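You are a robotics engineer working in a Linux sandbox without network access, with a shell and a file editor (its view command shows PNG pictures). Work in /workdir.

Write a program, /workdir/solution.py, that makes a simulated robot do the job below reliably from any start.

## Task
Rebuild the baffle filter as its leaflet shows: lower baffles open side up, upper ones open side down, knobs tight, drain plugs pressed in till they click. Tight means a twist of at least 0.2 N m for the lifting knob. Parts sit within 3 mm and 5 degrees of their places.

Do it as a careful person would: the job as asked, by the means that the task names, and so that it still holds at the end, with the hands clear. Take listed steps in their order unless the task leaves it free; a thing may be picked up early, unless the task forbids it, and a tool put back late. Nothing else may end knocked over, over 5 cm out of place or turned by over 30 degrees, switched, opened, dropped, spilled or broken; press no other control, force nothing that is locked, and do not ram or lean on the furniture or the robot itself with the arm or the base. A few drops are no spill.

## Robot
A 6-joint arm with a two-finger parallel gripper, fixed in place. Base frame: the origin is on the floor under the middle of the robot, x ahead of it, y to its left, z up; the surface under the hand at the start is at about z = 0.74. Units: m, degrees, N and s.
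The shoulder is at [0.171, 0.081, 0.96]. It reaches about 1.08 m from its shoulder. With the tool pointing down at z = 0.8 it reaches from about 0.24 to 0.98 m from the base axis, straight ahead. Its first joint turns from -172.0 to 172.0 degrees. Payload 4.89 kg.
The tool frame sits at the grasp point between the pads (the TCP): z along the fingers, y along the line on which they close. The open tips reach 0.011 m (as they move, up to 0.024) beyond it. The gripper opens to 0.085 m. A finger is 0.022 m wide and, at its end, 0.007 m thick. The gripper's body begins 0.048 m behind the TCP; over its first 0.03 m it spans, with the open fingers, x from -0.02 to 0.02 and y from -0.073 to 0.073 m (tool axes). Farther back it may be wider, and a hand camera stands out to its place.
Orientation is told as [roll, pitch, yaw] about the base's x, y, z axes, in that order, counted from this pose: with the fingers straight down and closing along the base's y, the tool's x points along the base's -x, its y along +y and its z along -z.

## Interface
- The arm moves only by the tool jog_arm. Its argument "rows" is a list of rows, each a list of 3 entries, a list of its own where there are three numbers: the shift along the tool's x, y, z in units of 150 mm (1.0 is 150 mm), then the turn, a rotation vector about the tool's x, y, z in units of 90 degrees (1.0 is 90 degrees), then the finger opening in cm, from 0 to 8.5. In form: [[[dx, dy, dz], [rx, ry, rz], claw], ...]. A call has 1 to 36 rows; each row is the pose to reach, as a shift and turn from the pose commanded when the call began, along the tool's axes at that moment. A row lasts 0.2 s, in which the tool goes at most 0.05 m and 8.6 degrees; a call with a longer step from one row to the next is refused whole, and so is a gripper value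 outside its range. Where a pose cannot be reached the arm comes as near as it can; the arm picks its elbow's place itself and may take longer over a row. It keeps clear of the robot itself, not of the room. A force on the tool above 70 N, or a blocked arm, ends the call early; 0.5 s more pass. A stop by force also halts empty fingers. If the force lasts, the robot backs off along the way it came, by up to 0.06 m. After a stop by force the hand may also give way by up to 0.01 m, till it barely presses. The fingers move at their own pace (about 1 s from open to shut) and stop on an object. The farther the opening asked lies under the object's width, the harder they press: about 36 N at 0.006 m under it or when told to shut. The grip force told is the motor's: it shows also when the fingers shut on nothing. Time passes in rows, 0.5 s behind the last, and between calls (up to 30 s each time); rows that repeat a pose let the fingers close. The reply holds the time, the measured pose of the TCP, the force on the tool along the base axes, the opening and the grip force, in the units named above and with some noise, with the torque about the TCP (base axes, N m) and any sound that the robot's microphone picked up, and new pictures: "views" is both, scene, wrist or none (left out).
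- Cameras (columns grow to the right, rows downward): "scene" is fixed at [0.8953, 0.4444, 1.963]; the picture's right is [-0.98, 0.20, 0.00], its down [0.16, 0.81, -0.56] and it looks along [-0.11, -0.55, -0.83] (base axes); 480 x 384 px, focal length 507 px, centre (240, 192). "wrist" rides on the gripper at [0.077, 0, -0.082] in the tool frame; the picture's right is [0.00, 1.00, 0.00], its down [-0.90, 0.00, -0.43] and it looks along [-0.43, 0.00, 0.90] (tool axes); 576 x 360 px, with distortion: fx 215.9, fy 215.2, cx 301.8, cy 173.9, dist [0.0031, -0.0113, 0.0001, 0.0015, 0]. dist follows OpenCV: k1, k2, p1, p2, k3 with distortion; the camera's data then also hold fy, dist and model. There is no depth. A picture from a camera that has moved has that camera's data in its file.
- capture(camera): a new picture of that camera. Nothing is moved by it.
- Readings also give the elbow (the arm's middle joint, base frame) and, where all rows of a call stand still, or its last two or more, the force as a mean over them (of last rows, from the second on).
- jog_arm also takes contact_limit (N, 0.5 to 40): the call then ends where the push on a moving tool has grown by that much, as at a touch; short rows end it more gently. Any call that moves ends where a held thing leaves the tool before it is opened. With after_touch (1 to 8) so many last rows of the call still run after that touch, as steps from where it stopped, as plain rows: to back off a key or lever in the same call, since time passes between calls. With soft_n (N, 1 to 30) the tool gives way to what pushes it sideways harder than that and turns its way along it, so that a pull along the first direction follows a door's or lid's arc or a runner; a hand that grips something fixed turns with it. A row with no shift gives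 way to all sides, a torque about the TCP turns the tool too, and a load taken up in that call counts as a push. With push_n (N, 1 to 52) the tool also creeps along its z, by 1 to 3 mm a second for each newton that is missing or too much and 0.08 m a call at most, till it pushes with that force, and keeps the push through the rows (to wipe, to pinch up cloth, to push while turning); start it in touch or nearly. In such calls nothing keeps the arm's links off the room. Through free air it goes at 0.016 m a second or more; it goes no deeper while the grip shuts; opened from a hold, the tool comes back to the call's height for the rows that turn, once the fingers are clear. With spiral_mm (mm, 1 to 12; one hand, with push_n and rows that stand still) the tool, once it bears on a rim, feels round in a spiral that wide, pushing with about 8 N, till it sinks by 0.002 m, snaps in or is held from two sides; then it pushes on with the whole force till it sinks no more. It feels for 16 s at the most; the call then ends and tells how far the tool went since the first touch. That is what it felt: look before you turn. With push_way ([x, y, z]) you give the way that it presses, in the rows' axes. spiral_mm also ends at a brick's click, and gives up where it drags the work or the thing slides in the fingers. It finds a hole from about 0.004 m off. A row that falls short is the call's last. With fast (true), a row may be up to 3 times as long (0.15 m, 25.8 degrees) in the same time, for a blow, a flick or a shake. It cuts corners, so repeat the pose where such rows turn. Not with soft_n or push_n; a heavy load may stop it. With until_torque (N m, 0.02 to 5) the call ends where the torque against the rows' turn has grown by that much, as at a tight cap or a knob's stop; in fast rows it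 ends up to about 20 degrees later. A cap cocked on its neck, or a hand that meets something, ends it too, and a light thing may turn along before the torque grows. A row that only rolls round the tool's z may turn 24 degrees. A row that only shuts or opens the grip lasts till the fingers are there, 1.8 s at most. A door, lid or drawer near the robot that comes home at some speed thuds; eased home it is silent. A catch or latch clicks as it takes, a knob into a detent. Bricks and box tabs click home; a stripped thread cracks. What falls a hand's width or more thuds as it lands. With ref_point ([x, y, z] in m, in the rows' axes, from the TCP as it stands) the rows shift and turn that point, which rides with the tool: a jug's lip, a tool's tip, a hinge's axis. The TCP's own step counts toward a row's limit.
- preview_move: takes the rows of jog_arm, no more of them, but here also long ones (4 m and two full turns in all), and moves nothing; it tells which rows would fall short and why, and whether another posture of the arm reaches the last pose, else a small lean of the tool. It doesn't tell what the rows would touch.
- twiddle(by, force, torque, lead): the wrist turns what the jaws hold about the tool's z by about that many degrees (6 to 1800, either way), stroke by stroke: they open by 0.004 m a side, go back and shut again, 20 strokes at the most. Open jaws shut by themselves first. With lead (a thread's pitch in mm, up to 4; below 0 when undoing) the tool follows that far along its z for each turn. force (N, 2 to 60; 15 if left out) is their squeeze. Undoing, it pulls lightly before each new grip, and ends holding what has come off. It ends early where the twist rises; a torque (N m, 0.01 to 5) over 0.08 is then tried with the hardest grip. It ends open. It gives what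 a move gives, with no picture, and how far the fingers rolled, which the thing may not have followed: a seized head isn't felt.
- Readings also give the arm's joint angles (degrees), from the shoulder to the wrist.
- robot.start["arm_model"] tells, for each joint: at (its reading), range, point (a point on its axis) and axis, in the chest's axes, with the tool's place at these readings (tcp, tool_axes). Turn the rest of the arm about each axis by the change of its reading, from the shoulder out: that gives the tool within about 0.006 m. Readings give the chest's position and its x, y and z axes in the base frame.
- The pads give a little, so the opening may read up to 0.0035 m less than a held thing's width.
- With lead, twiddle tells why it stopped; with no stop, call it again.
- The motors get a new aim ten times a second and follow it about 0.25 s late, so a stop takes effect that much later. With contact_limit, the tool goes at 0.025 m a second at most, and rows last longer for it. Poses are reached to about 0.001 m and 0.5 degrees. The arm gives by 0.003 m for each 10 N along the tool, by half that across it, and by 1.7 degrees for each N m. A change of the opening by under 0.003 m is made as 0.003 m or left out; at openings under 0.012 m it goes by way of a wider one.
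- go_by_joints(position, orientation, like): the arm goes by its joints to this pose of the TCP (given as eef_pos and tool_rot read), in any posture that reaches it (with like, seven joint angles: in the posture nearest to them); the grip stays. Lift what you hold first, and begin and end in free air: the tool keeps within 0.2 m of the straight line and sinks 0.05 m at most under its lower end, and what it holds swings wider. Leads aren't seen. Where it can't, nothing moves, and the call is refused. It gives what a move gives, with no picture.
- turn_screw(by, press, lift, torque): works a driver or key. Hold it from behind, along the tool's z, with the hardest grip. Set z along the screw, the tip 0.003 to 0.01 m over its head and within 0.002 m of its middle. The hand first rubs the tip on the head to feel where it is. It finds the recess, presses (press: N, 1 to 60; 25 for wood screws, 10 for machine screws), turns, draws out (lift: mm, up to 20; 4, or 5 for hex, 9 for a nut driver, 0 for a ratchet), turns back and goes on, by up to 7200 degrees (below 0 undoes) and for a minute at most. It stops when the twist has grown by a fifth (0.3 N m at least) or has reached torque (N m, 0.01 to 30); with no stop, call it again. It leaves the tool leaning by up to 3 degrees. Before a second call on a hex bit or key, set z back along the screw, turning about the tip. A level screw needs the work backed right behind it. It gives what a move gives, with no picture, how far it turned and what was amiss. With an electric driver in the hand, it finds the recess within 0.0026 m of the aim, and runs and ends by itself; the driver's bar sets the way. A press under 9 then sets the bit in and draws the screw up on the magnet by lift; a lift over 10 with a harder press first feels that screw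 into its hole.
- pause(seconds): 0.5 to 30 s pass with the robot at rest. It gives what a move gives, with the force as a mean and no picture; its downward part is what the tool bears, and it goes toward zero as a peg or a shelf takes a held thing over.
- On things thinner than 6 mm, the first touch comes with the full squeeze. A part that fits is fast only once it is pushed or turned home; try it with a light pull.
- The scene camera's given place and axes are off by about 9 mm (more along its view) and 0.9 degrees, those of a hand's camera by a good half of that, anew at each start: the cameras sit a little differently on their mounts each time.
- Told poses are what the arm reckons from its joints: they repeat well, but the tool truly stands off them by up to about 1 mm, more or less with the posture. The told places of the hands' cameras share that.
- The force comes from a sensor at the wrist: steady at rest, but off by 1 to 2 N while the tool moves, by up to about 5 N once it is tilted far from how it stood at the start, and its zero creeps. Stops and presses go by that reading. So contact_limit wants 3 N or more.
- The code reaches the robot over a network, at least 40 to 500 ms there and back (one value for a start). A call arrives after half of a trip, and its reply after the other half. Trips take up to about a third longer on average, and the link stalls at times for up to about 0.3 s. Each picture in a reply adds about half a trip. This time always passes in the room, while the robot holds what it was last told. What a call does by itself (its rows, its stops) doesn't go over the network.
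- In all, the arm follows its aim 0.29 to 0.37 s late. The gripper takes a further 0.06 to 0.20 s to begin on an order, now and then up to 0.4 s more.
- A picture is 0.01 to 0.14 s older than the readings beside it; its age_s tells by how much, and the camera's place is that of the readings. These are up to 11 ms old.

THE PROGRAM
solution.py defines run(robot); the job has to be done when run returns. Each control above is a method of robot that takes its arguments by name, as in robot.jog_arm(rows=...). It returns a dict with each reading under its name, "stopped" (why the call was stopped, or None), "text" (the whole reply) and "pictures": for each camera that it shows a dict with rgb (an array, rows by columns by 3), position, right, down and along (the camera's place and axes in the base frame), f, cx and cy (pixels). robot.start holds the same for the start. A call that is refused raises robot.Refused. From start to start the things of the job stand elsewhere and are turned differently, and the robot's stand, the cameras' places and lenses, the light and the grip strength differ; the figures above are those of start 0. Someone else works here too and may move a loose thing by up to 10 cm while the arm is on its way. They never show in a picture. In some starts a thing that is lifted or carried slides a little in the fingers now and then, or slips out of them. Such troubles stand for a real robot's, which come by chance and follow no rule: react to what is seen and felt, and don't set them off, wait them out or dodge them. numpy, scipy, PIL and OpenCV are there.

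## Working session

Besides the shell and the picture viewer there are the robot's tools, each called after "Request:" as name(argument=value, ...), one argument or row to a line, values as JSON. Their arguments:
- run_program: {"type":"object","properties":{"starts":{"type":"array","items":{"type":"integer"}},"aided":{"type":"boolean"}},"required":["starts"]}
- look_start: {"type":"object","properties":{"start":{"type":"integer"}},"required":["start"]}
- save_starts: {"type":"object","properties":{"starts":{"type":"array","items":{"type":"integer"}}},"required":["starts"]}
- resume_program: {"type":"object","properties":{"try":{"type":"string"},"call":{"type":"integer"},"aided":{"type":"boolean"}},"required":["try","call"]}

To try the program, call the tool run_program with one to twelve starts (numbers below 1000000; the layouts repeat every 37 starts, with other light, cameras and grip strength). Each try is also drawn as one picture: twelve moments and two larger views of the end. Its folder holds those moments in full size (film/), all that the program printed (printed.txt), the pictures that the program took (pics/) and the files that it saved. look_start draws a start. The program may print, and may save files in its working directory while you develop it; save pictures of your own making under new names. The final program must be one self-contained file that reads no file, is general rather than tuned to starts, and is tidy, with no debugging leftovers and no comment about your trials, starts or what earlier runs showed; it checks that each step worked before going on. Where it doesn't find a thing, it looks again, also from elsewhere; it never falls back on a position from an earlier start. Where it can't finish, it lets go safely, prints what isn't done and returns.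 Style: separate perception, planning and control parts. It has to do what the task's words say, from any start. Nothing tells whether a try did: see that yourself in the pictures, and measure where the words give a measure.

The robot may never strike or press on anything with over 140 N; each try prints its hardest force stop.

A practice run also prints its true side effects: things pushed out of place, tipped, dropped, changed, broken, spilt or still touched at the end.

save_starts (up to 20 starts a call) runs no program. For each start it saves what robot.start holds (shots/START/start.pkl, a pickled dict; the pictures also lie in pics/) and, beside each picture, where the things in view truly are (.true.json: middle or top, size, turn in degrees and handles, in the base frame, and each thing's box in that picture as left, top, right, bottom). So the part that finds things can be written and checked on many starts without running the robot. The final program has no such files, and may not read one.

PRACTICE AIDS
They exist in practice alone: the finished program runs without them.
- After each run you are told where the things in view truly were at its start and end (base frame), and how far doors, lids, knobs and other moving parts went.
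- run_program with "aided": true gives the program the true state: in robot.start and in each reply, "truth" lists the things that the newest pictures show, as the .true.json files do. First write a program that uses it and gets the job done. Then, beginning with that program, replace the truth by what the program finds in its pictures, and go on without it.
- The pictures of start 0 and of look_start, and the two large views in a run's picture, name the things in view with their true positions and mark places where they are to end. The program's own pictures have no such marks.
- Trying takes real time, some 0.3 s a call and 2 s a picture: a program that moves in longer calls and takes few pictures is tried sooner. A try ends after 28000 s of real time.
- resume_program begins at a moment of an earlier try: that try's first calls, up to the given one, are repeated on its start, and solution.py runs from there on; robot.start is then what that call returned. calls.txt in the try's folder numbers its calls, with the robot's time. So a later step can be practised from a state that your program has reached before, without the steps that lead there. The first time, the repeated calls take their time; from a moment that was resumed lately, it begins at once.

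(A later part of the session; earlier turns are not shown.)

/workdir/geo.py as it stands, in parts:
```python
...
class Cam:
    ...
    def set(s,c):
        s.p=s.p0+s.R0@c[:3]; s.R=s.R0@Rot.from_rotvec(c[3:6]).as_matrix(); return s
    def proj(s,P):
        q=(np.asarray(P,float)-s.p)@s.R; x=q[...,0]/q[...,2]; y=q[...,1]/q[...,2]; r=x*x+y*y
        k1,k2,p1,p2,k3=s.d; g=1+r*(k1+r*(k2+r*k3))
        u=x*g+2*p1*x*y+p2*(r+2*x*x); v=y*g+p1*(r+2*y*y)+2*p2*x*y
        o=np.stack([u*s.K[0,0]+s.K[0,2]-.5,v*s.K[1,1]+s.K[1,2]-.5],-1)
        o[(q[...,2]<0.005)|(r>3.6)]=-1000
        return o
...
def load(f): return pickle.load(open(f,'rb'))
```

View /workdir/v/a.png

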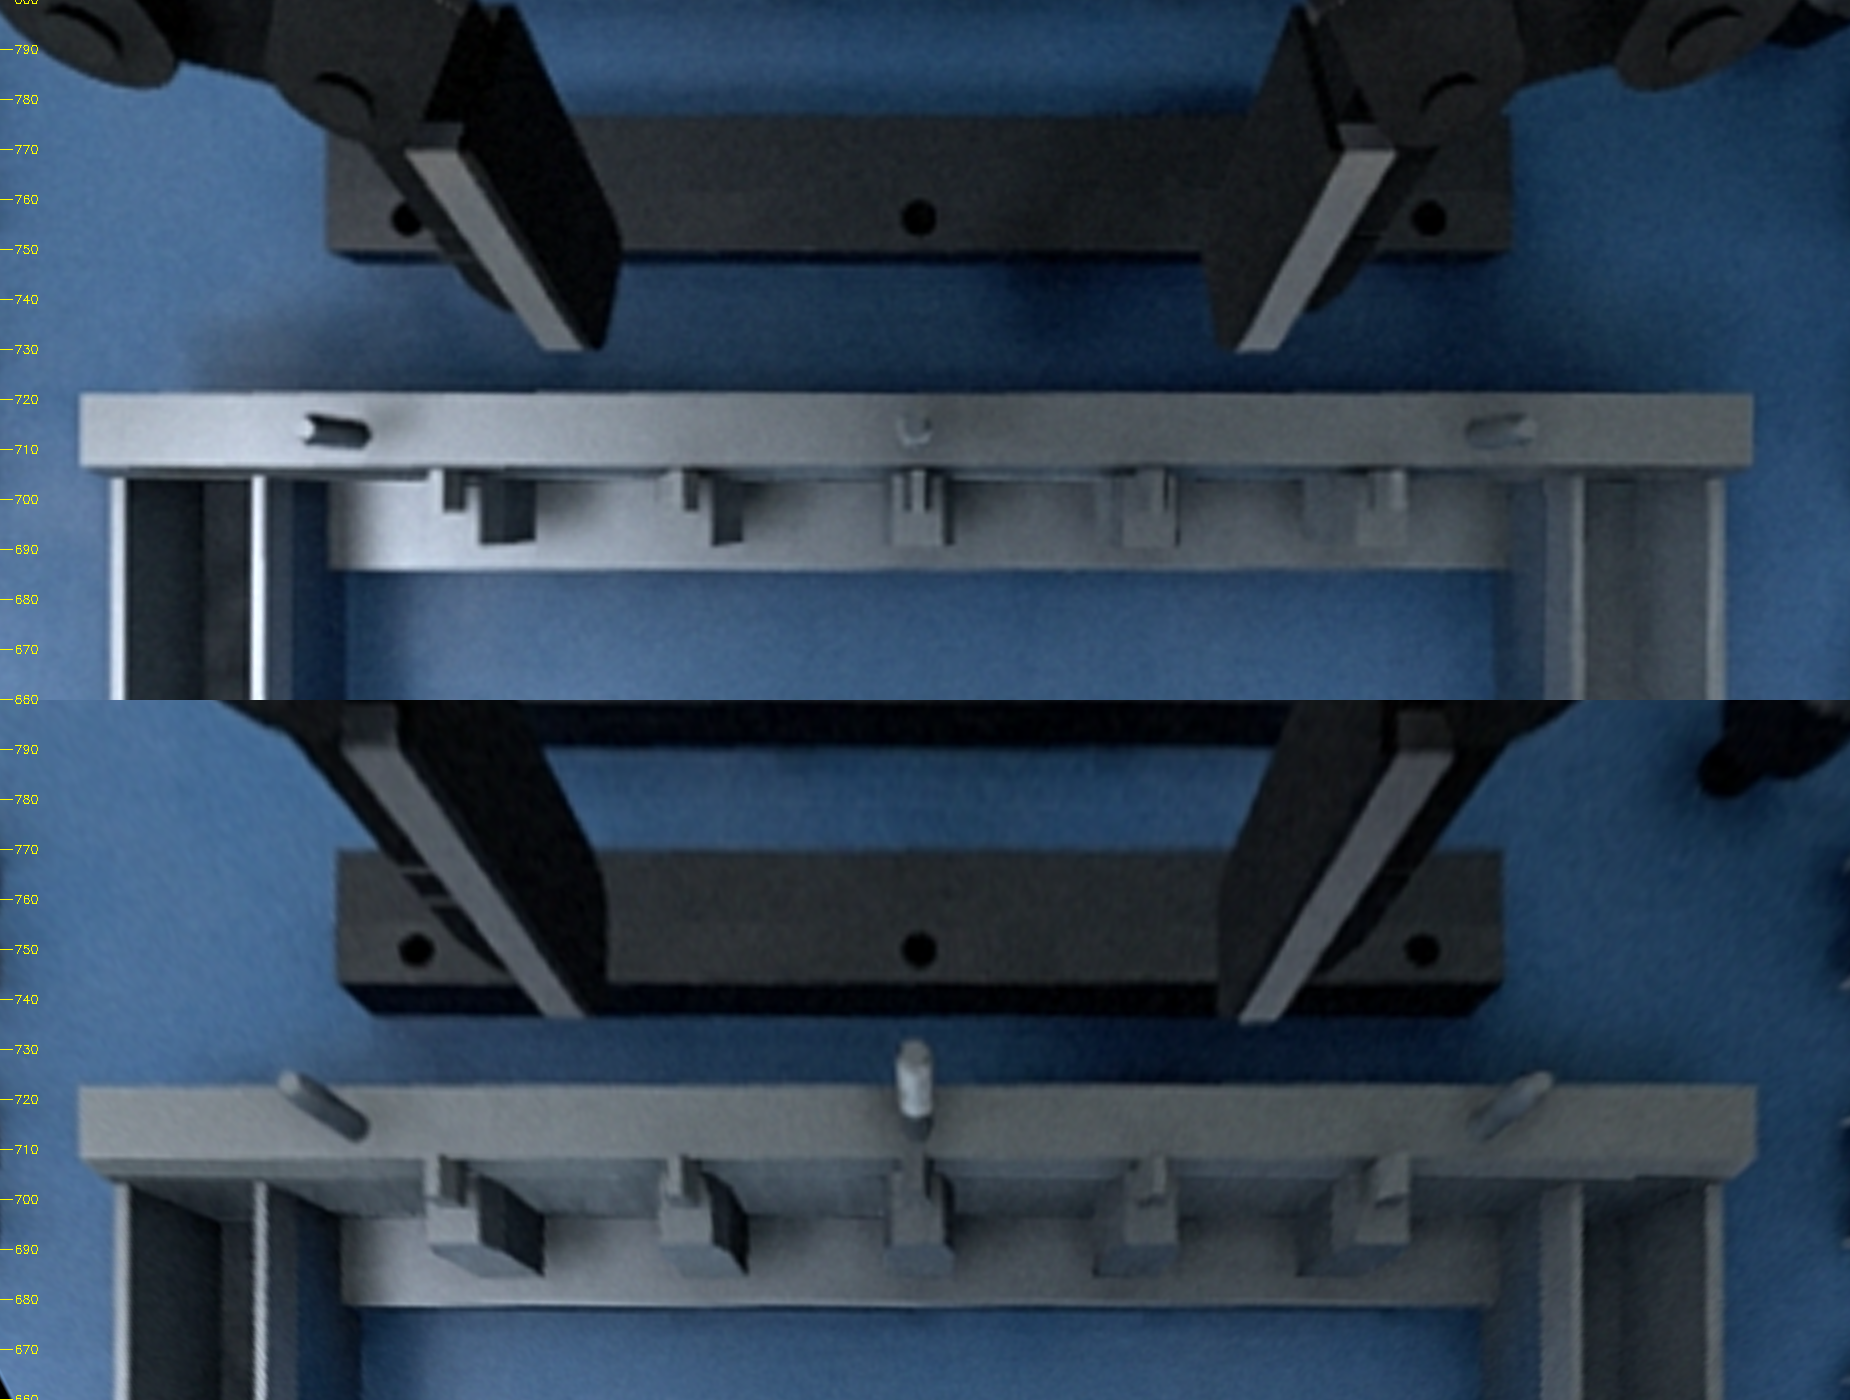

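```bash
cd /workdir && cat > fitlib.py <<'E'
from geo import *
from scipy.spatial import ConvexHull
from scipy.optimize import least_squares
class Piece:
    def __init__(s,V,solid=True):
        V=np.array(V,float); s.V=V; s.solid=solid
        h=ConvexHull(V); eq=h.equations
        keep=[];idx=[]
        for e in eq:
            for k,q in enumerate(keep):
                if q[:3]@e[:3]>0.9995: idx.append(k);break
            else: idx.append(len(keep)); keep.append(e)
        s.planes=np.array(keep); E=[]
        for i,tri in enumerate(h.simplices):
            for k,j in enumerate(h.neighbors[i]):
                if j>i and idx[i]!=idx[j]:
                    a,b=np.delete(tri,k); E.append((a,b,idx[i],idx[j]))
        s.E=np.array(E)
def box(x0,x1,y0,y1,z0,z1): return [(x,y,z) for x in(x0,x1) for y in(y0,y1) for z in(z0,z1)]
def lathe(cx,cy,prof,n=16,ph=0):
    a=np.arange(n)*2*np.pi/n+ph
    return [(cx+r*np.cos(t),cy+r*np.sin(t),z) for r,z in prof for t in a]
class Model:
    def __init__(s,pieces,step=4.):
        s.P=[Piece(np.array(v)/1000,sol) for v,sol in pieces]
        off=np.cumsum([0]+[len(p.V) for p in s.P]); s.V=np.vstack([p.V for p in s.P])
        A=[];B=[];T=[];N1=[];N2=[];H=[]
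        for p,o in zip(s.P,off):
            for a,b,i,j in p.E:
                n=max(1,int(round(np.linalg.norm(p.V[a]-p.V[b])*1000/step)))
                for t in (np.arange(n)+.5)/n: A.append(a+o);B.append(b+o);T.append(t);N1.append(p.planes[i,:3]);N2.append(p.planes[j,:3]);H.append(p.solid)
        s.A,s.B,s.T,s.N1,s.N2,s.H=map(np.array,(A,B,T,N1,N2,H)); s.crease=(s.N1*s.N2).sum(1)<0.85
    def pts(s,V=None):
        V=s.V if V is None else V
        return V[s.A]+(V[s.B]-V[s.A])*s.T[:,None], V[s.B]-V[s.A]
    def visible(s,eye):
        P,_=s.pts(); d=eye-P; d/=np.linalg.norm(d,axis=1)[:,None]
        f1=(d*s.N1).sum(1)>0; f2=(d*s.N2).sum(1)>0
        ok=((f1!=f2)&(s.H|s.crease))|(s.crease&f1&f2)
        i=np.flatnonzero(ok); Q=P[i]+d[i]*2e-4; d=d[i]
        for p in s.P:
            if not p.solid: continue
            den=d@p.planes[:,:3].T; num=-(Q@p.planes[:,:3].T+p.planes[:,3]+2e-5)
            t=num/np.where(abs(den)<1e-9,1e-9,den)
            lo=np.where(den<=-1e-9,t,0).max(1).clip(0); hi=np.where(den>-1e-9,t,9).min(1)
            k=lo>=hi; i,Q,d=i[k],Q[k],d[k]
        return i
def measure(img,uv,nrm,rng):
    k=np.arange(-rng-1,rng+1.01,0.5); tg=np.c_[-nrm[:,1],nrm[:,0]]
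    pr=0
    for t in(-1,0,1):
        q=(uv[:,None]+k[None,:,None]*nrm[:,None]+t*tg[:,None]).astype('f')
        pr=pr+cv2.remap(img,q[...,0],q[...,1],cv2.INTER_LINEAR)/3
    g=np.linalg.norm(pr[:,2:]-pr[:,:-2],axis=2); k=k[1:-1]
    pk=(g[:,1:-1]>=g[:,:-2])&(g[:,1:-1]>g[:,2:])
    sc=np.where(pk,np.sqrt(g[:,1:-1])*np.exp(-0.5*(k[1:-1]/(0.7*rng))**2),0); j=sc.argmax(1)+1; r=np.arange(len(j))
    a,b,c=g[r,j-1],g[r,j],g[r,j+1]
    off=k[j]+0.5*np.clip((a-c)/np.minimum(2*(a-2*b+c),-1e-6),-.5,.5)
    return off,np.where(sc.max(1)>0,b,0)
def prep(c):
    c.img=cv2.GaussianBlur(c.rgb.astype('f'),(0,0),0.7)
def Rz(a): return Rot.from_euler('z',a).as_matrix()
def draw(c,model,R,t,scale=3,img=None,col=(0,255,0),V=None):
    if img is None: img=cv2.resize(((c.rgb[:,:,::-1]/255.)**0.7*255).astype('uint8'),None,fx=scale,fy=scale,interpolation=cv2.INTER_CUBIC)
    i=model.visible(R.T@(c.p-t)); P,_=model.pts(V); uv=c.proj(P[i]@R.T+t)
    for u in (uv+.5)*scale-.5: cv2.circle(img,tuple(np.round(u).astype(int)),1,col,-1)
    return img
def fit_dims(build,par,free,cams,pose,x0,mask,ranges=(4,3,2,2,1.5,1.5),corr=None,step=3):
    """pose(x)->list of (R,t); corr: fixed mount error or None to fit it."""
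    par=dict(par); x=np.array(x0,float); cr=np.load('corr5.npy') if corr is None else corr
    def verts(p): return np.vstack([np.array(v)/1000 for v,_ in build(**p)])
    for rng in ranges:
        M=Model(build(**par),step); V0=verts(par); dV=np.stack([verts({**par,k:par[k]+1})-V0 for k in free]) if free else np.zeros((0,)+V0.shape)
        P,Dn=M.pts(); O=[]
        for c in cams:
            c.set(cr)
            for q,(R,t) in enumerate(pose(x)):
                i=M.visible(R.T@(c.p-t)); W=P[i]@R.T+t; uv=c.proj(W); tg=c.proj(W+Dn[i]@R.T*0.01)-uv
                ok=(uv[:,0]>6)&(uv[:,0]<569)&(uv[:,1]>6)&(uv[:,1]<353)&(np.linalg.norm(tg,axis=1)>1e-4)&(W[:,2]>0.7402)
                i,uv,tg=i[ok],uv[ok],tg[ok]; ok=mask[uv[:,1].astype(int),uv[:,0].astype(int)]>0; i,uv,tg=i[ok],uv[ok],tg[ok]
                if len(i)<5: continue
                n=np.c_[-tg[:,1],tg[:,0]]/np.linalg.norm(tg,axis=1)[:,None]
                off,g=measure(c.img,uv,n,rng); ok=g>3
                O.append((c,q,i[ok],(uv+n*off[:,None])[ok],n[ok],np.minimum(1,g[ok]/10)))
        def f(z):
            Pp,_=M.pts(V0+np.tensordot(z[len(x)+6:],dV,1)); ps=pose(z[:len(x)]); o=[]
            for c,q,i,uv,n,w in O:
                c.set(cr+(z[len(x):len(x)+6] if corr is None else 0)); R,t=ps[q]; o.append(w*((c.proj(Pp[i]@R.T+t)-uv)*n).sum(1))
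            return np.concatenate(o+[z[len(x)+6:]*0.3,z[len(x):len(x)+6]])
        r=least_squares(f,np.r_[x,np.zeros(6+len(free))],loss='cauchy',f_scale=rng/4,x_scale='jac',max_nfev=8)
        z=r.x; n=len(x); x=z[:n]
        if corr is None: cr=cr+z[n:n+6]
        for k,v in zip(free,z[n+6:]): par[k]+=v
        print(rng,len(r.fun),'med',np.median(abs(r.fun)).round(3),x,cr[:3]*1000,np.degrees(cr[3:]))
    print({k:round(float(v),2) for k,v in par.items()})
    for c in cams: c.set(cr)
    return par,x,cr
E
cat > dimframe.py <<'E'
from fitlib import *
def frame(L=164,W=102,Wi=87,H=28,cw=1.5,ch=4,Wl=68,zl=2,Xi=131,Xi2=134,Xo=161,Hg=24,gc=1.5,gh=5,zg=2,Xs=147.5,Rs=8.5,Rh=5,Hs=22,pitch=46,pb=7,pt=5,Hp=24,Hk=16,Wp=72,tb=2.5,tt=1.5,Wt=79,Ht=28,Xp=115,Yp=94.5,Rp=2.5,Hpin=42,Rst=3,Hst=50,Lo=164):
    P=[]
    def add(V,solid=True):
        V=np.array(V,float); P.append((V,solid)); P.append((V*[-1,-1,1],solid))
    add([(x,y,z) for x in(-L,L) for y,z in((Wi,0),(W,0),(W,H),(Wi+cw,H),(Wi,H-ch))])
    add(box(-Xi,Xi,Wl,Wi,0,zl))
    add([(x,y,z) for y in(-Wi,Wi) for x,z in((Xi,0),(Xi2,0),(Xi2,Hg),(Xi+gc,Hg),(Xi,Hg-gh))])
    add(box(Xo,Lo,-Wi,Wi,0,Hg)); add(box(Xi2,Xo,-Wi,Wi,0,zg))
    add(lathe(Xs,0,[(Rs,zg),(Rs,Hs)],24)); add(lathe(Xs,0,[(Rh,Hs-3),(Rh,Hs)],24),False)
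    for k in range(-2,3):
        add([(k*pitch+s*w,y,z) for s in(-1,1) for y in(Wp,Wi) for w,z in((pb,zl),(pb,Hk),(pt,Hp))])
        add([(k*pitch+s*w,y,z) for s in(-1,1) for y in(Wt,Wi) for w,z in((tb,Hp),(tt,Ht))])
    for x in(-Xp,Xp): add(lathe(x,Yp,[(Rp,H),(Rp,Hpin-2),(Rp-1,Hpin)]))
    add(lathe(0,Yp,[(Rst,H),(Rst,Hst-1.5),(Rst-1,Hst)]))
    return P
if __name__=='__main__':
    import inspect
    par={k:v.default for k,v in inspect.signature(frame).parameters.items()}
    fs=sorted(glob.glob('runs/005_start5/[cdkb]*.pkl'))+sorted(glob.glob('runs/004_start5/*.pkl'))
    C=[Cam(load(f)['pic']) for f in fs]
    mx=np.percentile(np.stack([c.rgb.mean(2) for c in C]),80,axis=0)
    mask=(mx>75).astype('uint8'); mask=cv2.erode(cv2.morphologyEx(mask,cv2.MORPH_OPEN,np.ones((15,15))),np.ones((11,11))); np.save('mask5.npy',mask)
    keep=[i for i,f in enumerate(fs) if f.split('/')[-1][0] in 'cdf']; C=[C[i] for i in keep]; fs=[fs[i] for i in keep]
    for c in C: prep(c)
    pose=lambda x:[(Rz(x[3]),x[:3])]
    x=[0.619,0.145,0.75,np.pi/2]
    par,x,cr=fit_dims(frame,par,['H','Hg'],C,pose,x,mask,(4,3,2))
    par,x,cr=fit_dims(frame,par,list(par),C,pose,x,mask,(3,3,2,2,1.5,1.5))
    pickle.dump((par,x,cr),open('framefit.pkl','wb'))
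    M=Model(frame(**par),1.5)
    for c,f in zip(C,fs):
        cv2.imwrite('v/fr_'+f.split('/')[-1][:-4]+'.png',draw(c,M,*pose(x)[0],scale=4))
E
time python3 dimframe.py
```

```text
4 36473 med 0.651 [0.6188 0.1459 0.7503 1.5703] [-3.4063  1.796  -8.9506] [ 0.1327 -0.0905  0.6347]
3 36253 med 0.55 [0.6187 0.1463 0.7504 1.5702] [-3.395   1.7043 -9.0453] [ 0.1127 -0.0931  0.6489]
2 35297 med 0.477 [0.6187 0.1465 0.7504 1.5703] [-3.3668  1.7198 -9.1317] [ 0.1137 -0.0989  0.6347]
{'L': 164.0, 'W': 102.0, 'Wi': 87.0, 'H': 27.79, 'cw': 1.5, 'ch': 4.0, 'Wl': 68.0, 'zl': 2.0, 'Xi': 131.0, 'Xi2': 134.0, 'Xo': 161.0, 'Hg': 21.86, 'gc': 1.5, 'gh': 5.0, 'zg': 2.0, 'Xs': 147.5, 'Rs': 8.5, 'Rh': 5.0, 'Hs': 22.0, 'pitch': 46.0, 'pb': 7.0, 'pt': 5.0, 'Hp': 24.0, 'Hk': 16.0, 'Wp': 72.0, 'tb': 2.5, 'tt': 1.5, 'Wt': 79.0, 'Ht': 28.0, 'Xp': 115.0, 'Yp': 94.5, 'Rp': 2.5, 'Hpin': 42.0, 'Rst': 3.0, 'Hst': 50.0, 'Lo': 164.0}
3 36392 med 0.343 [0.6188 0.1465 0.7504 1.5706] [-3.5416  2.1462 -9.1118] [ 0.2121 -0.0647  0.6104]
3 36743 med 0.288 [0.6188 0.1465 0.7507 1.5708] [-3.3908  1.7926 -9.033 ] [ 0.1189 -0.0988  0.6119]
2 35702 med 0.261 [0.6188 0.1465 0.7505 1.571 ] [-3.4253  1.7947 -9.0634] [ 0.1169 -0.0915  0.6044]
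2 35437 med 0.256 [0.6188 0.1465 0.7505 1.5711] [-3.4231  1.794  -9.0651] [ 0.1153 -0.0914  0.6002]
1.5 34226 med 0.239 [0.6188 0.1465 0.7505 1.5712] [-3.4174  1.8273 -9.0868] [ 0.121  -0.092   0.5982]
1.5 34260 med 0.239 [0.6188 0.1465 0.7505 1.5711] [-3.4158  1.8322 -9.0836] [ 0.1219 -0.0921  0.599 ]
{'L': 163.87, 'W': 102.05, 'Wi': 85.87, 'H': 28.0, 'cw': 1.98, 'ch': 12.84, 'Wl': 66.07, 'zl': 5.61, 'Xi': 130.64, 'Xi2': 135.09, 'Xo': 160.53, 'Hg': 21.98, 'gc': 1.85, 'gh': 4.98, 'zg': 2.85, 'Xs': 147.34, 'Rs': 9.16, 'Rh': 5.42, 'Hs': 21.97, 'pitch': 45.97, 'pb': 7.17, 'pt': 5.17, 'Hp': 26.09, 'Hk': 19.51, 'Wp': 72.01, 'tb': 2.7, 'tt': 2.35, 'Wt': 78.85, 'Ht': 26.13, 'Xp': 113.82, 'Yp': 94.06, 'Rp': 0.85, 'Hpin': 41.6, 'Rst': 2.9, 'Hst': 50.07, 'Lo': 163.65}
real	0m25.557s
user	0m34.582s
sys	0m0.683s
```

```bash
cd /workdir && python3 -c "
import cv2,numpy as np
def raw(f,s=4):
    a=cv2.imread(f); return cv2.resize((np.clip(a/200.,0,1)**0.8*255).astype('uint8'),None,fx=s,fy=s,interpolation=cv2.INTER_CUBIC)
o=[]
for n,(x0,x1,y0,y1) in (('d4',(0,900,0,600)),('d5',(0,900,150,750))):
    a=cv2.imread(f'v/fr_{n}.png')[::-1,::-1]; b=raw(f'runs/005_start5/{n}.png')[::-1,::-1]
    a=a[::-1,::-1][y0:y1,x0:x1][::-1,::-1]; b=b[::-1,::-1][y0:y1,x0:x1][::-1,::-1]
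    o.append(np.hstack([a,b]))
cv2.imwrite('v/a.png',np.vstack(o))
"
```

```text
(no output)
```

View /workdir/v/a.png

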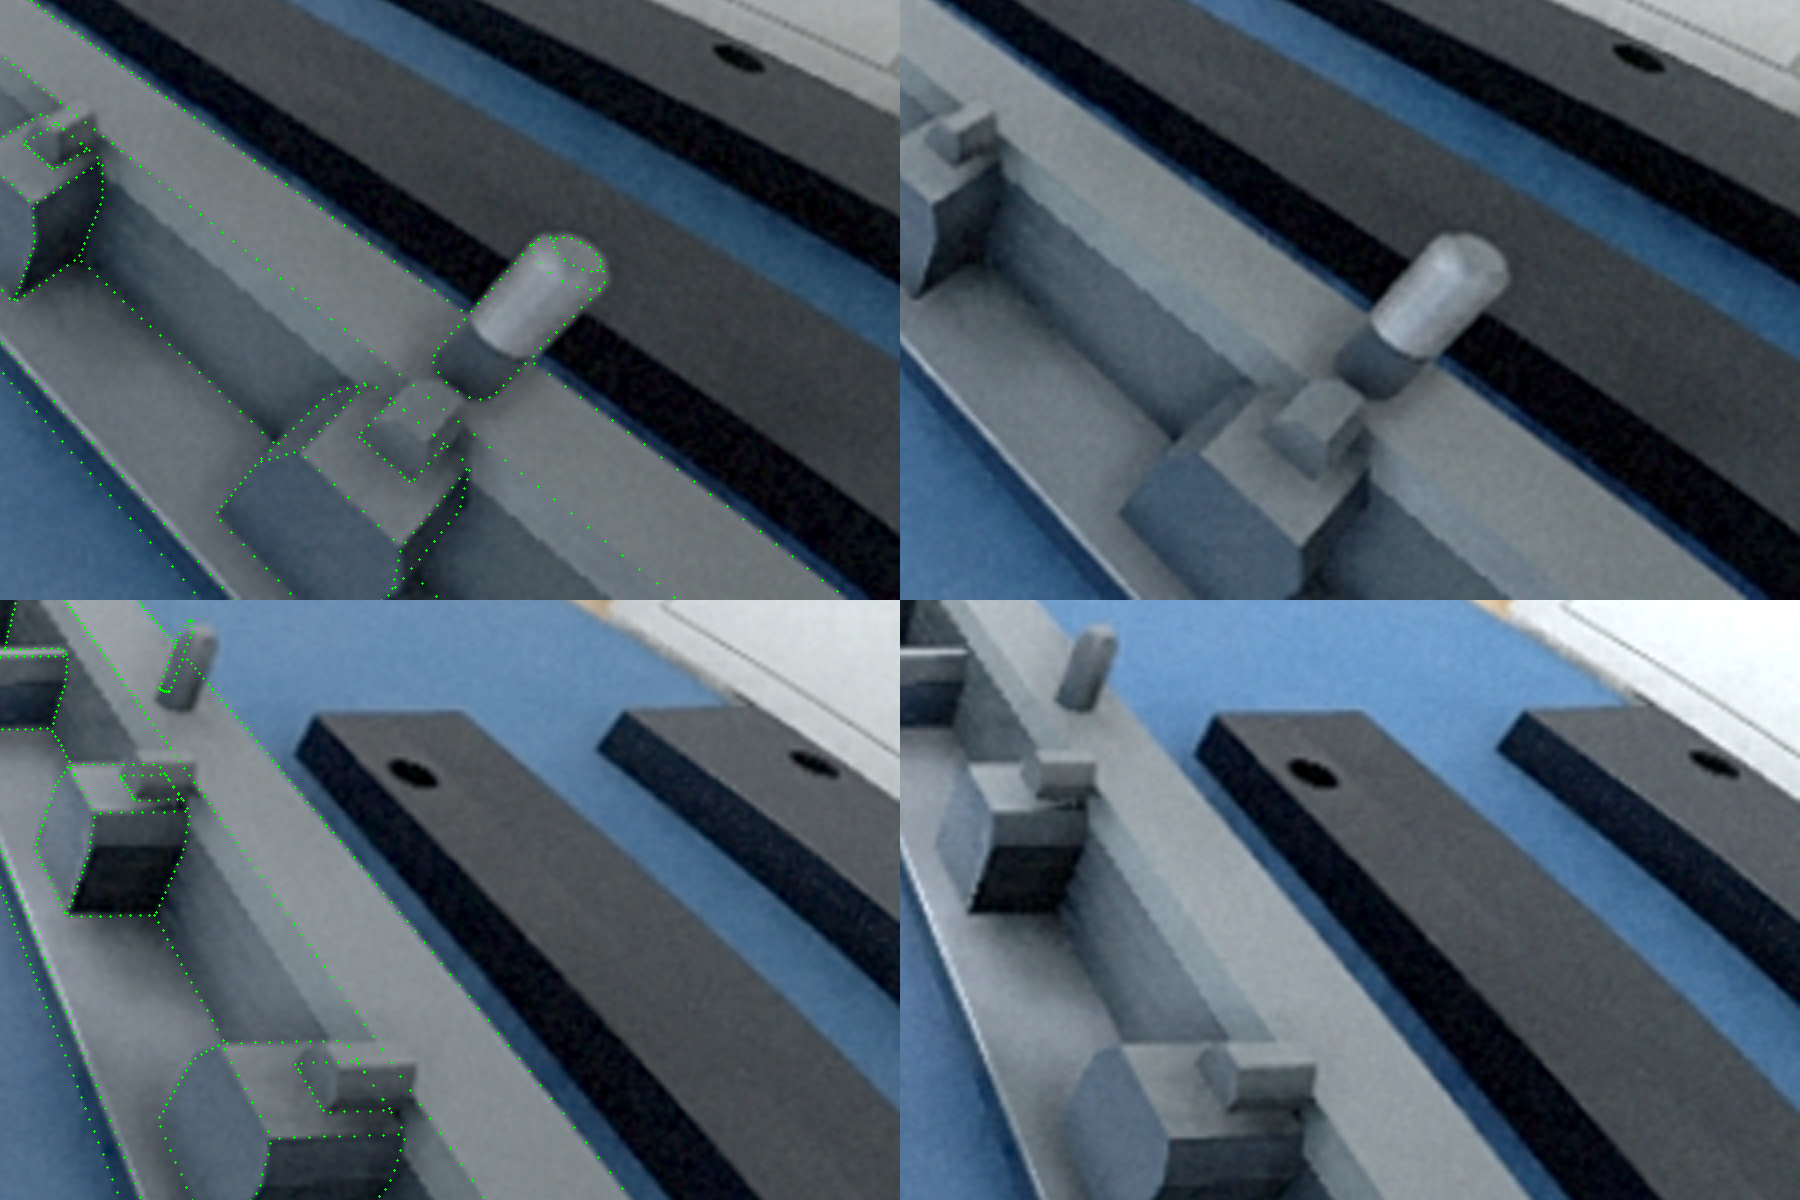

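```bash
cd /workdir && cat > t.py <<'E'
from dimframe import *
par,x,cr=load('framefit.pkl')
par.update(Hp=26,Ht=31.5,tb=2.8,tt=1.6,Xp=115,Yp=94.3,Rp=2.8,Hpin=42,ch=5,cw=2,zl=6,Wl=66,Wi=86)
fs=sorted(glob.glob('runs/005_start5/[d]*.pkl'))+sorted(glob.glob('runs/004_start5/frame*.pkl'))+sorted(glob.glob('runs/005_start5/c[0-3].pkl'))
C=[Cam(load(f)['pic']) for f in fs]; mask=np.load('mask5.npy')
for c in C: prep(c)
pose=lambda x:[(Rz(x[3]),x[:3])]
par,x,cr=fit_dims(frame,par,list(par),C,pose,x,mask,(2,2,1.5,1.5,1.5),step=1.5)
pickle.dump((par,x,cr),open('framefit2.pkl','wb')); np.save('corr5.npy',cr)
M=Model(frame(**par),1.)
o=[]
for n,(x0,x1,y0,y1) in (('d4',(0,900,0,600)),('d5',(0,900,150,750)),('d3',(1300,2200,100,700)),('d1',(1200,2100,300,900))):
    c=C[[f[-6:-4] for f in fs].index(n)]
    o.append(draw(c,M,*pose(x)[0],scale=4)[y0:y1,x0:x1][::-1,::-1])
cv2.imwrite('v/a.png',np.vstack([np.hstack(o[:2]),np.hstack(o[2:])]))
E
python3 t.py
cat > dimparts.py <<'E'
from fitlib import *
import inspect
def defaults(f): return {k:v.default for k,v in inspect.signature(f).parameters.items()}
def baffle(L=85,W=15,H=14,t=1.5,nw=3.5,nd=8):
    P=[(box(-L,L,s*(W-t),s*W,0,H),True) for s in(-1,1)]
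    P+=[(box(-L,L,s*nw,s*(W-t),0,t),True) for s in(-1,1)]+[(box(-L+nd,L-nd,-nw,nw,0,t),True)]
    return P
def bar(L=128,W=15,H=11,hx=115,hy=8,R=3.7):
    return [(box(-L,L,-W,W,0,H),True)]+[(lathe(x,hy,[(R,H-3),(R,H)],16),False) for x in(-hx,0,hx)]
def knob(R=13.8,Rt=11,Rb=11,z0=10,z1=13,z2=24,H=27,r=6.5):
    return [(lathe(0,0,[(Rb,z0),(R,z1),(R,z2),(Rt,H)],24),True),(lathe(0,0,[(r,0),(r,z0)],24),True)]
def plug(R=8,H=22,z0=10,r=4.5,z1=4,rt=3):
    return [(lathe(0,0,[(R,z0),(R,H)],24),True),(lathe(0,0,[(rt,0),(r,z1),(r,z0)],24),True)]
if __name__=='__main__':
    cr=np.load('corr5.npy'); mask=np.load('mask5.npy')
    def cams(pats):
        fs=[f for p in pats for f in sorted(glob.glob(p))]; C=[Cam(load(f)['pic'],cr) for f in fs]
        for c in C: prep(c)
        return C
    Rx=lambda a:Rot.from_euler('x',a).as_matrix()
    o=[]
    def show(c,M,poses,ctr,half=45,s=5):
        im=None
        for R,t in poses: im=draw(c,M,R,t,s,im)
        u=(c.proj(np.array([ctr]))[0]*s).astype(int); im=np.pad(im,((600,600),(600,600),(0,0))); u+=600
        o.append(im[u[1]-half*s:u[1]+half*s,u[0]-half*s:u[0]+half*s][::-1,::-1])
    C=cams(['runs/005_start5/k[0-5].pkl','runs/005_start5/d[01].pkl','runs/004_start5/frame2.pkl'])
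    pose=lambda x:[(Rz(np.pi/2)@Rx(np.pi),np.array([x[0]+0.06*k,x[1],x[2]])) for k in range(5)]
    p,x,_=fit_dims(baffle,defaults(baffle),list(defaults(baffle)),C,pose,[0.535,-0.1535,0.7645],mask,(3,2,2,1.5),cr,1.5)
    show(C[2],Model(baffle(**p),1),pose(x),[0.655,-0.24,0.76]);show(C[0],Model(baffle(**p),1),pose(x),[0.715,-0.07,0.76])
    C=cams(['runs/005_start5/[db]*.pkl','runs/004_start5/leaf[34].pkl','runs/004_start5/frame3.pkl','runs/005_start5/k0.pkl'])
    pose=lambda x:[(Rz(np.pi/2),x[:3]),(Rz(-np.pi/2),x[:3]+[x[3],0,0])]
    p,x,_=fit_dims(bar,defaults(bar),list(defaults(bar)),C,pose,[0.769,0.1465,0.7505,0.062],mask,(3,2,2,1.5),cr,1)
    show(C[0],Model(bar(**p),1),pose(x),[0.769,0.03,0.76]);show(C[-1],Model(bar(**p),1),pose(x),[0.769,0.03,0.76])
    C=cams(['runs/005_start5/k[0-5].pkl','runs/005_start5/d[123].pkl','runs/005_start5/b0.pkl'])
    pose=lambda x:[(np.eye(3),np.r_[x[:2],0.7505]),(np.eye(3),np.r_[x[2:4],0.7405])]
    p,x,_=fit_dims(knob,defaults(knob),list(defaults(knob)),C,pose,[0.811,-0.0415,0.754,-0.3045],mask,(3,2,2,1.5),cr,1)
    for i,ct in((0,[0.811,-0.0415,0.765]),(2,[0.754,-0.3045,0.755]),(3,[0.754,-0.3045,0.755]),(1,[0.754,-0.3045,0.755])): show(C[i],Model(knob(**p),1),pose(x),ct,22.5 and 25,9)
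    C=cams(['runs/005_start5/k[0-6].pkl'])
    def pose(x):
        o=[]
        for q in(x[:4],x[4:]):
            R=Rz(q[3])@Rot.from_euler('y',np.pi/2).as_matrix(); o.append((R,q[:3]-R@[0,0,0.011]))
        return o
    p,x,_=fit_dims(plug,defaults(plug),list(defaults(plug)),C,pose,[0.84,-0.2915,0.7585,-0.3,0.659,-0.3025,0.7485,0],mask,(4,3,3,2,2,1.5),cr,1)
    for i,ct in((1,x[:3]),(4,x[4:7]),(5,x[4:7]),(6,x[4:7])): show(C[i],Model(plug(**p),1),pose(x),ct,25,9)
    cv2.imwrite('v/b.png',np.vstack([np.hstack(o[i:i+4]) for i in(0,4,8)]))
E
python3 dimparts.py
```

```text
2 51362 med 0.235 [0.6188 0.1465 0.7505 1.5711] [-3.4239  1.8023 -9.0475] [ 0.1183 -0.0909  0.6044]
2 50853 med 0.242 [0.6188 0.1465 0.7505 1.5711] [-3.4096  1.7897 -9.0412] [ 0.1154 -0.094   0.6045]
1.5 50353 med 0.234 [0.6188 0.1465 0.7505 1.5711] [-3.4046  1.8013 -9.0478] [ 0.1175 -0.0949  0.6049]
1.5 50318 med 0.234 [0.6188 0.1465 0.7505 1.5711] [-3.4035  1.8044 -9.0511] [ 0.118  -0.0951  0.6054]
1.5 50331 med 0.233 [0.6188 0.1465 0.7505 1.5711] [-3.4036  1.8045 -9.0497] [ 0.118  -0.095   0.6054]
{'L': 163.81, 'W': 102.08, 'Wi': 85.95, 'H': 27.93, 'cw': 1.93, 'ch': 3.78, 'Wl': 66.04, 'zl': 5.57, 'Xi': 130.61, 'Xi2': 135.12, 'Xo': 160.58, 'Hg': 21.91, 'gc': 1.92, 'gh': 5.56, 'zg': 2.71, 'Xs': 147.36, 'Rs': 9.15, 'Rh': 5.46, 'Hs': 21.9, 'pitch': 45.98, 'pb': 7.16, 'pt': 5.15, 'Hp': 26.01, 'Hk': 20.09, 'Wp': 72.02, 'tb': 2.71, 'tt': 1.32, 'Wt': 78.94, 'Ht': 32.01, 'Xp': 115.03, 'Yp': 94.07, 'Rp': 1.74, 'Hpin': 41.56, 'Rst': 2.92, 'Hst': 49.97, 'Lo': 163.66}
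3 13163 med 0.278 [ 0.5349 -0.1534  0.7643] [-3.4036  1.8045 -9.0497] [ 0.118  -0.095   0.6054]
2 15353 med 0.284 [ 0.5349 -0.1534  0.7643] [-3.4036  1.8045 -9.0497] [ 0.118  -0.095   0.6054]
2 15309 med 0.286 [ 0.5349 -0.1534  0.7643] [-3.4036  1.8045 -9.0497] [ 0.118  -0.095   0.6054]
1.5 14850 med 0.277 [ 0.5349 -0.1534  0.7643] [-3.4036  1.8045 -9.0497] [ 0.118  -0.095   0.6054]
{'L': 85.25, 'W': 15.07, 'H': 13.3, 't': -0.01, 'nw': 3.25, 'nd': 8.01}
3 11834 med 0.222 [0.7685 0.1465 0.7509 0.0627] [-3.4036  1.8045 -9.0497] [ 0.118  -0.095   0.6054]
2 11926 med 0.223 [0.7685 0.1465 0.7509 0.0626] [-3.4036  1.8045 -9.0497] [ 0.118  -0.095   0.6054]
2 11926 med 0.224 [0.7685 0.1465 0.7509 0.0626] [-3.4036  1.8045 -9.0497] [ 0.118  -0.095   0.6054]
1.5 11776 med 0.221 [0.7685 0.1465 0.7509 0.0626] [-3.4036  1.8045 -9.0497] [ 0.118  -0.095   0.6054]
{'L': 127.86, 'W': 14.75, 'H': 10.47, 'hx': 117.28, 'hy': 7.69, 'R': 3.67}
3 2770 med 0.277 [ 0.8108 -0.0416  0.754  -0.3046] [-3.4036  1.8045 -9.0497] [ 0.118  -0.095   0.6054]
2 2607 med 0.252 [ 0.8108 -0.0416  0.754  -0.3046] [-3.4036  1.8045 -9.0497] [ 0.118  -0.095   0.6054]
2 2575 med 0.256 [ 0.8108 -0.0416  0.754  -0.3046] [-3.4036  1.8045 -9.0497] [ 0.118  -0.095   0.6054]
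1.5 2522 med 0.244 [ 0.8108 -0.0416  0.754  -0.3046] [-3.4036  1.8045 -9.0497] [ 0.118  -0.095   0.6054]
{'R': 13.68, 'Rt': 10.97, 'Rb': 8.56, 'z0': 9.46, 'z1': 12.08, 'z2': 23.93, 'H': 27.1, 'r': 6.27}
4 1383 med 0.322 [ 0.8398 -0.2917  0.7586 -0.4147  0.6589 -0.3029  0.7482 -0.1007] [-3.4036  1.8045 -9.0497] [ 0.118  -0.095   0.6054]
3 1474 med 0.27 [ 0.8399 -0.2917  0.7587 -0.4279  0.6588 -0.303   0.7484 -0.124 ] [-3.4036  1.8045 -9.0497] [ 0.118  -0.095   0.6054]
3 1368 med 0.27 [ 0.8399 -0.2917  0.7587 -0.4298  0.6588 -0.303   0.7484 -0.1301] [-3.4036  1.8045 -9.0497] [ 0.118  -0.095   0.6054]
2 1338 med 0.25 [ 0.8399 -0.2917  0.7586 -0.4259  0.6588 -0.303   0.7485 -0.132 ] [-3.4036  1.8045 -9.0497] [ 0.118  -0.095   0.6054]
2 1338 med 0.247 [ 0.8399 -0.2917  0.7586 -0.4262  0.6588 -0.303   0.7485 -0.1324] [-3.4036  1.8045 -9.0497] [ 0.118  -0.095   0.6054]
1.5 1303 med 0.227 [ 0.8399 -0.2917  0.7586 -0.424   0.6588 -0.303   0.7485 -0.1332] [-3.4036  1.8045 -9.0497] [ 0.118  -0.095   0.6054]
{'R': 7.88, 'H': 21.19, 'z0': 9.06, 'r': 4.18, 'z1': 2.17, 'rt': 2.86}
```

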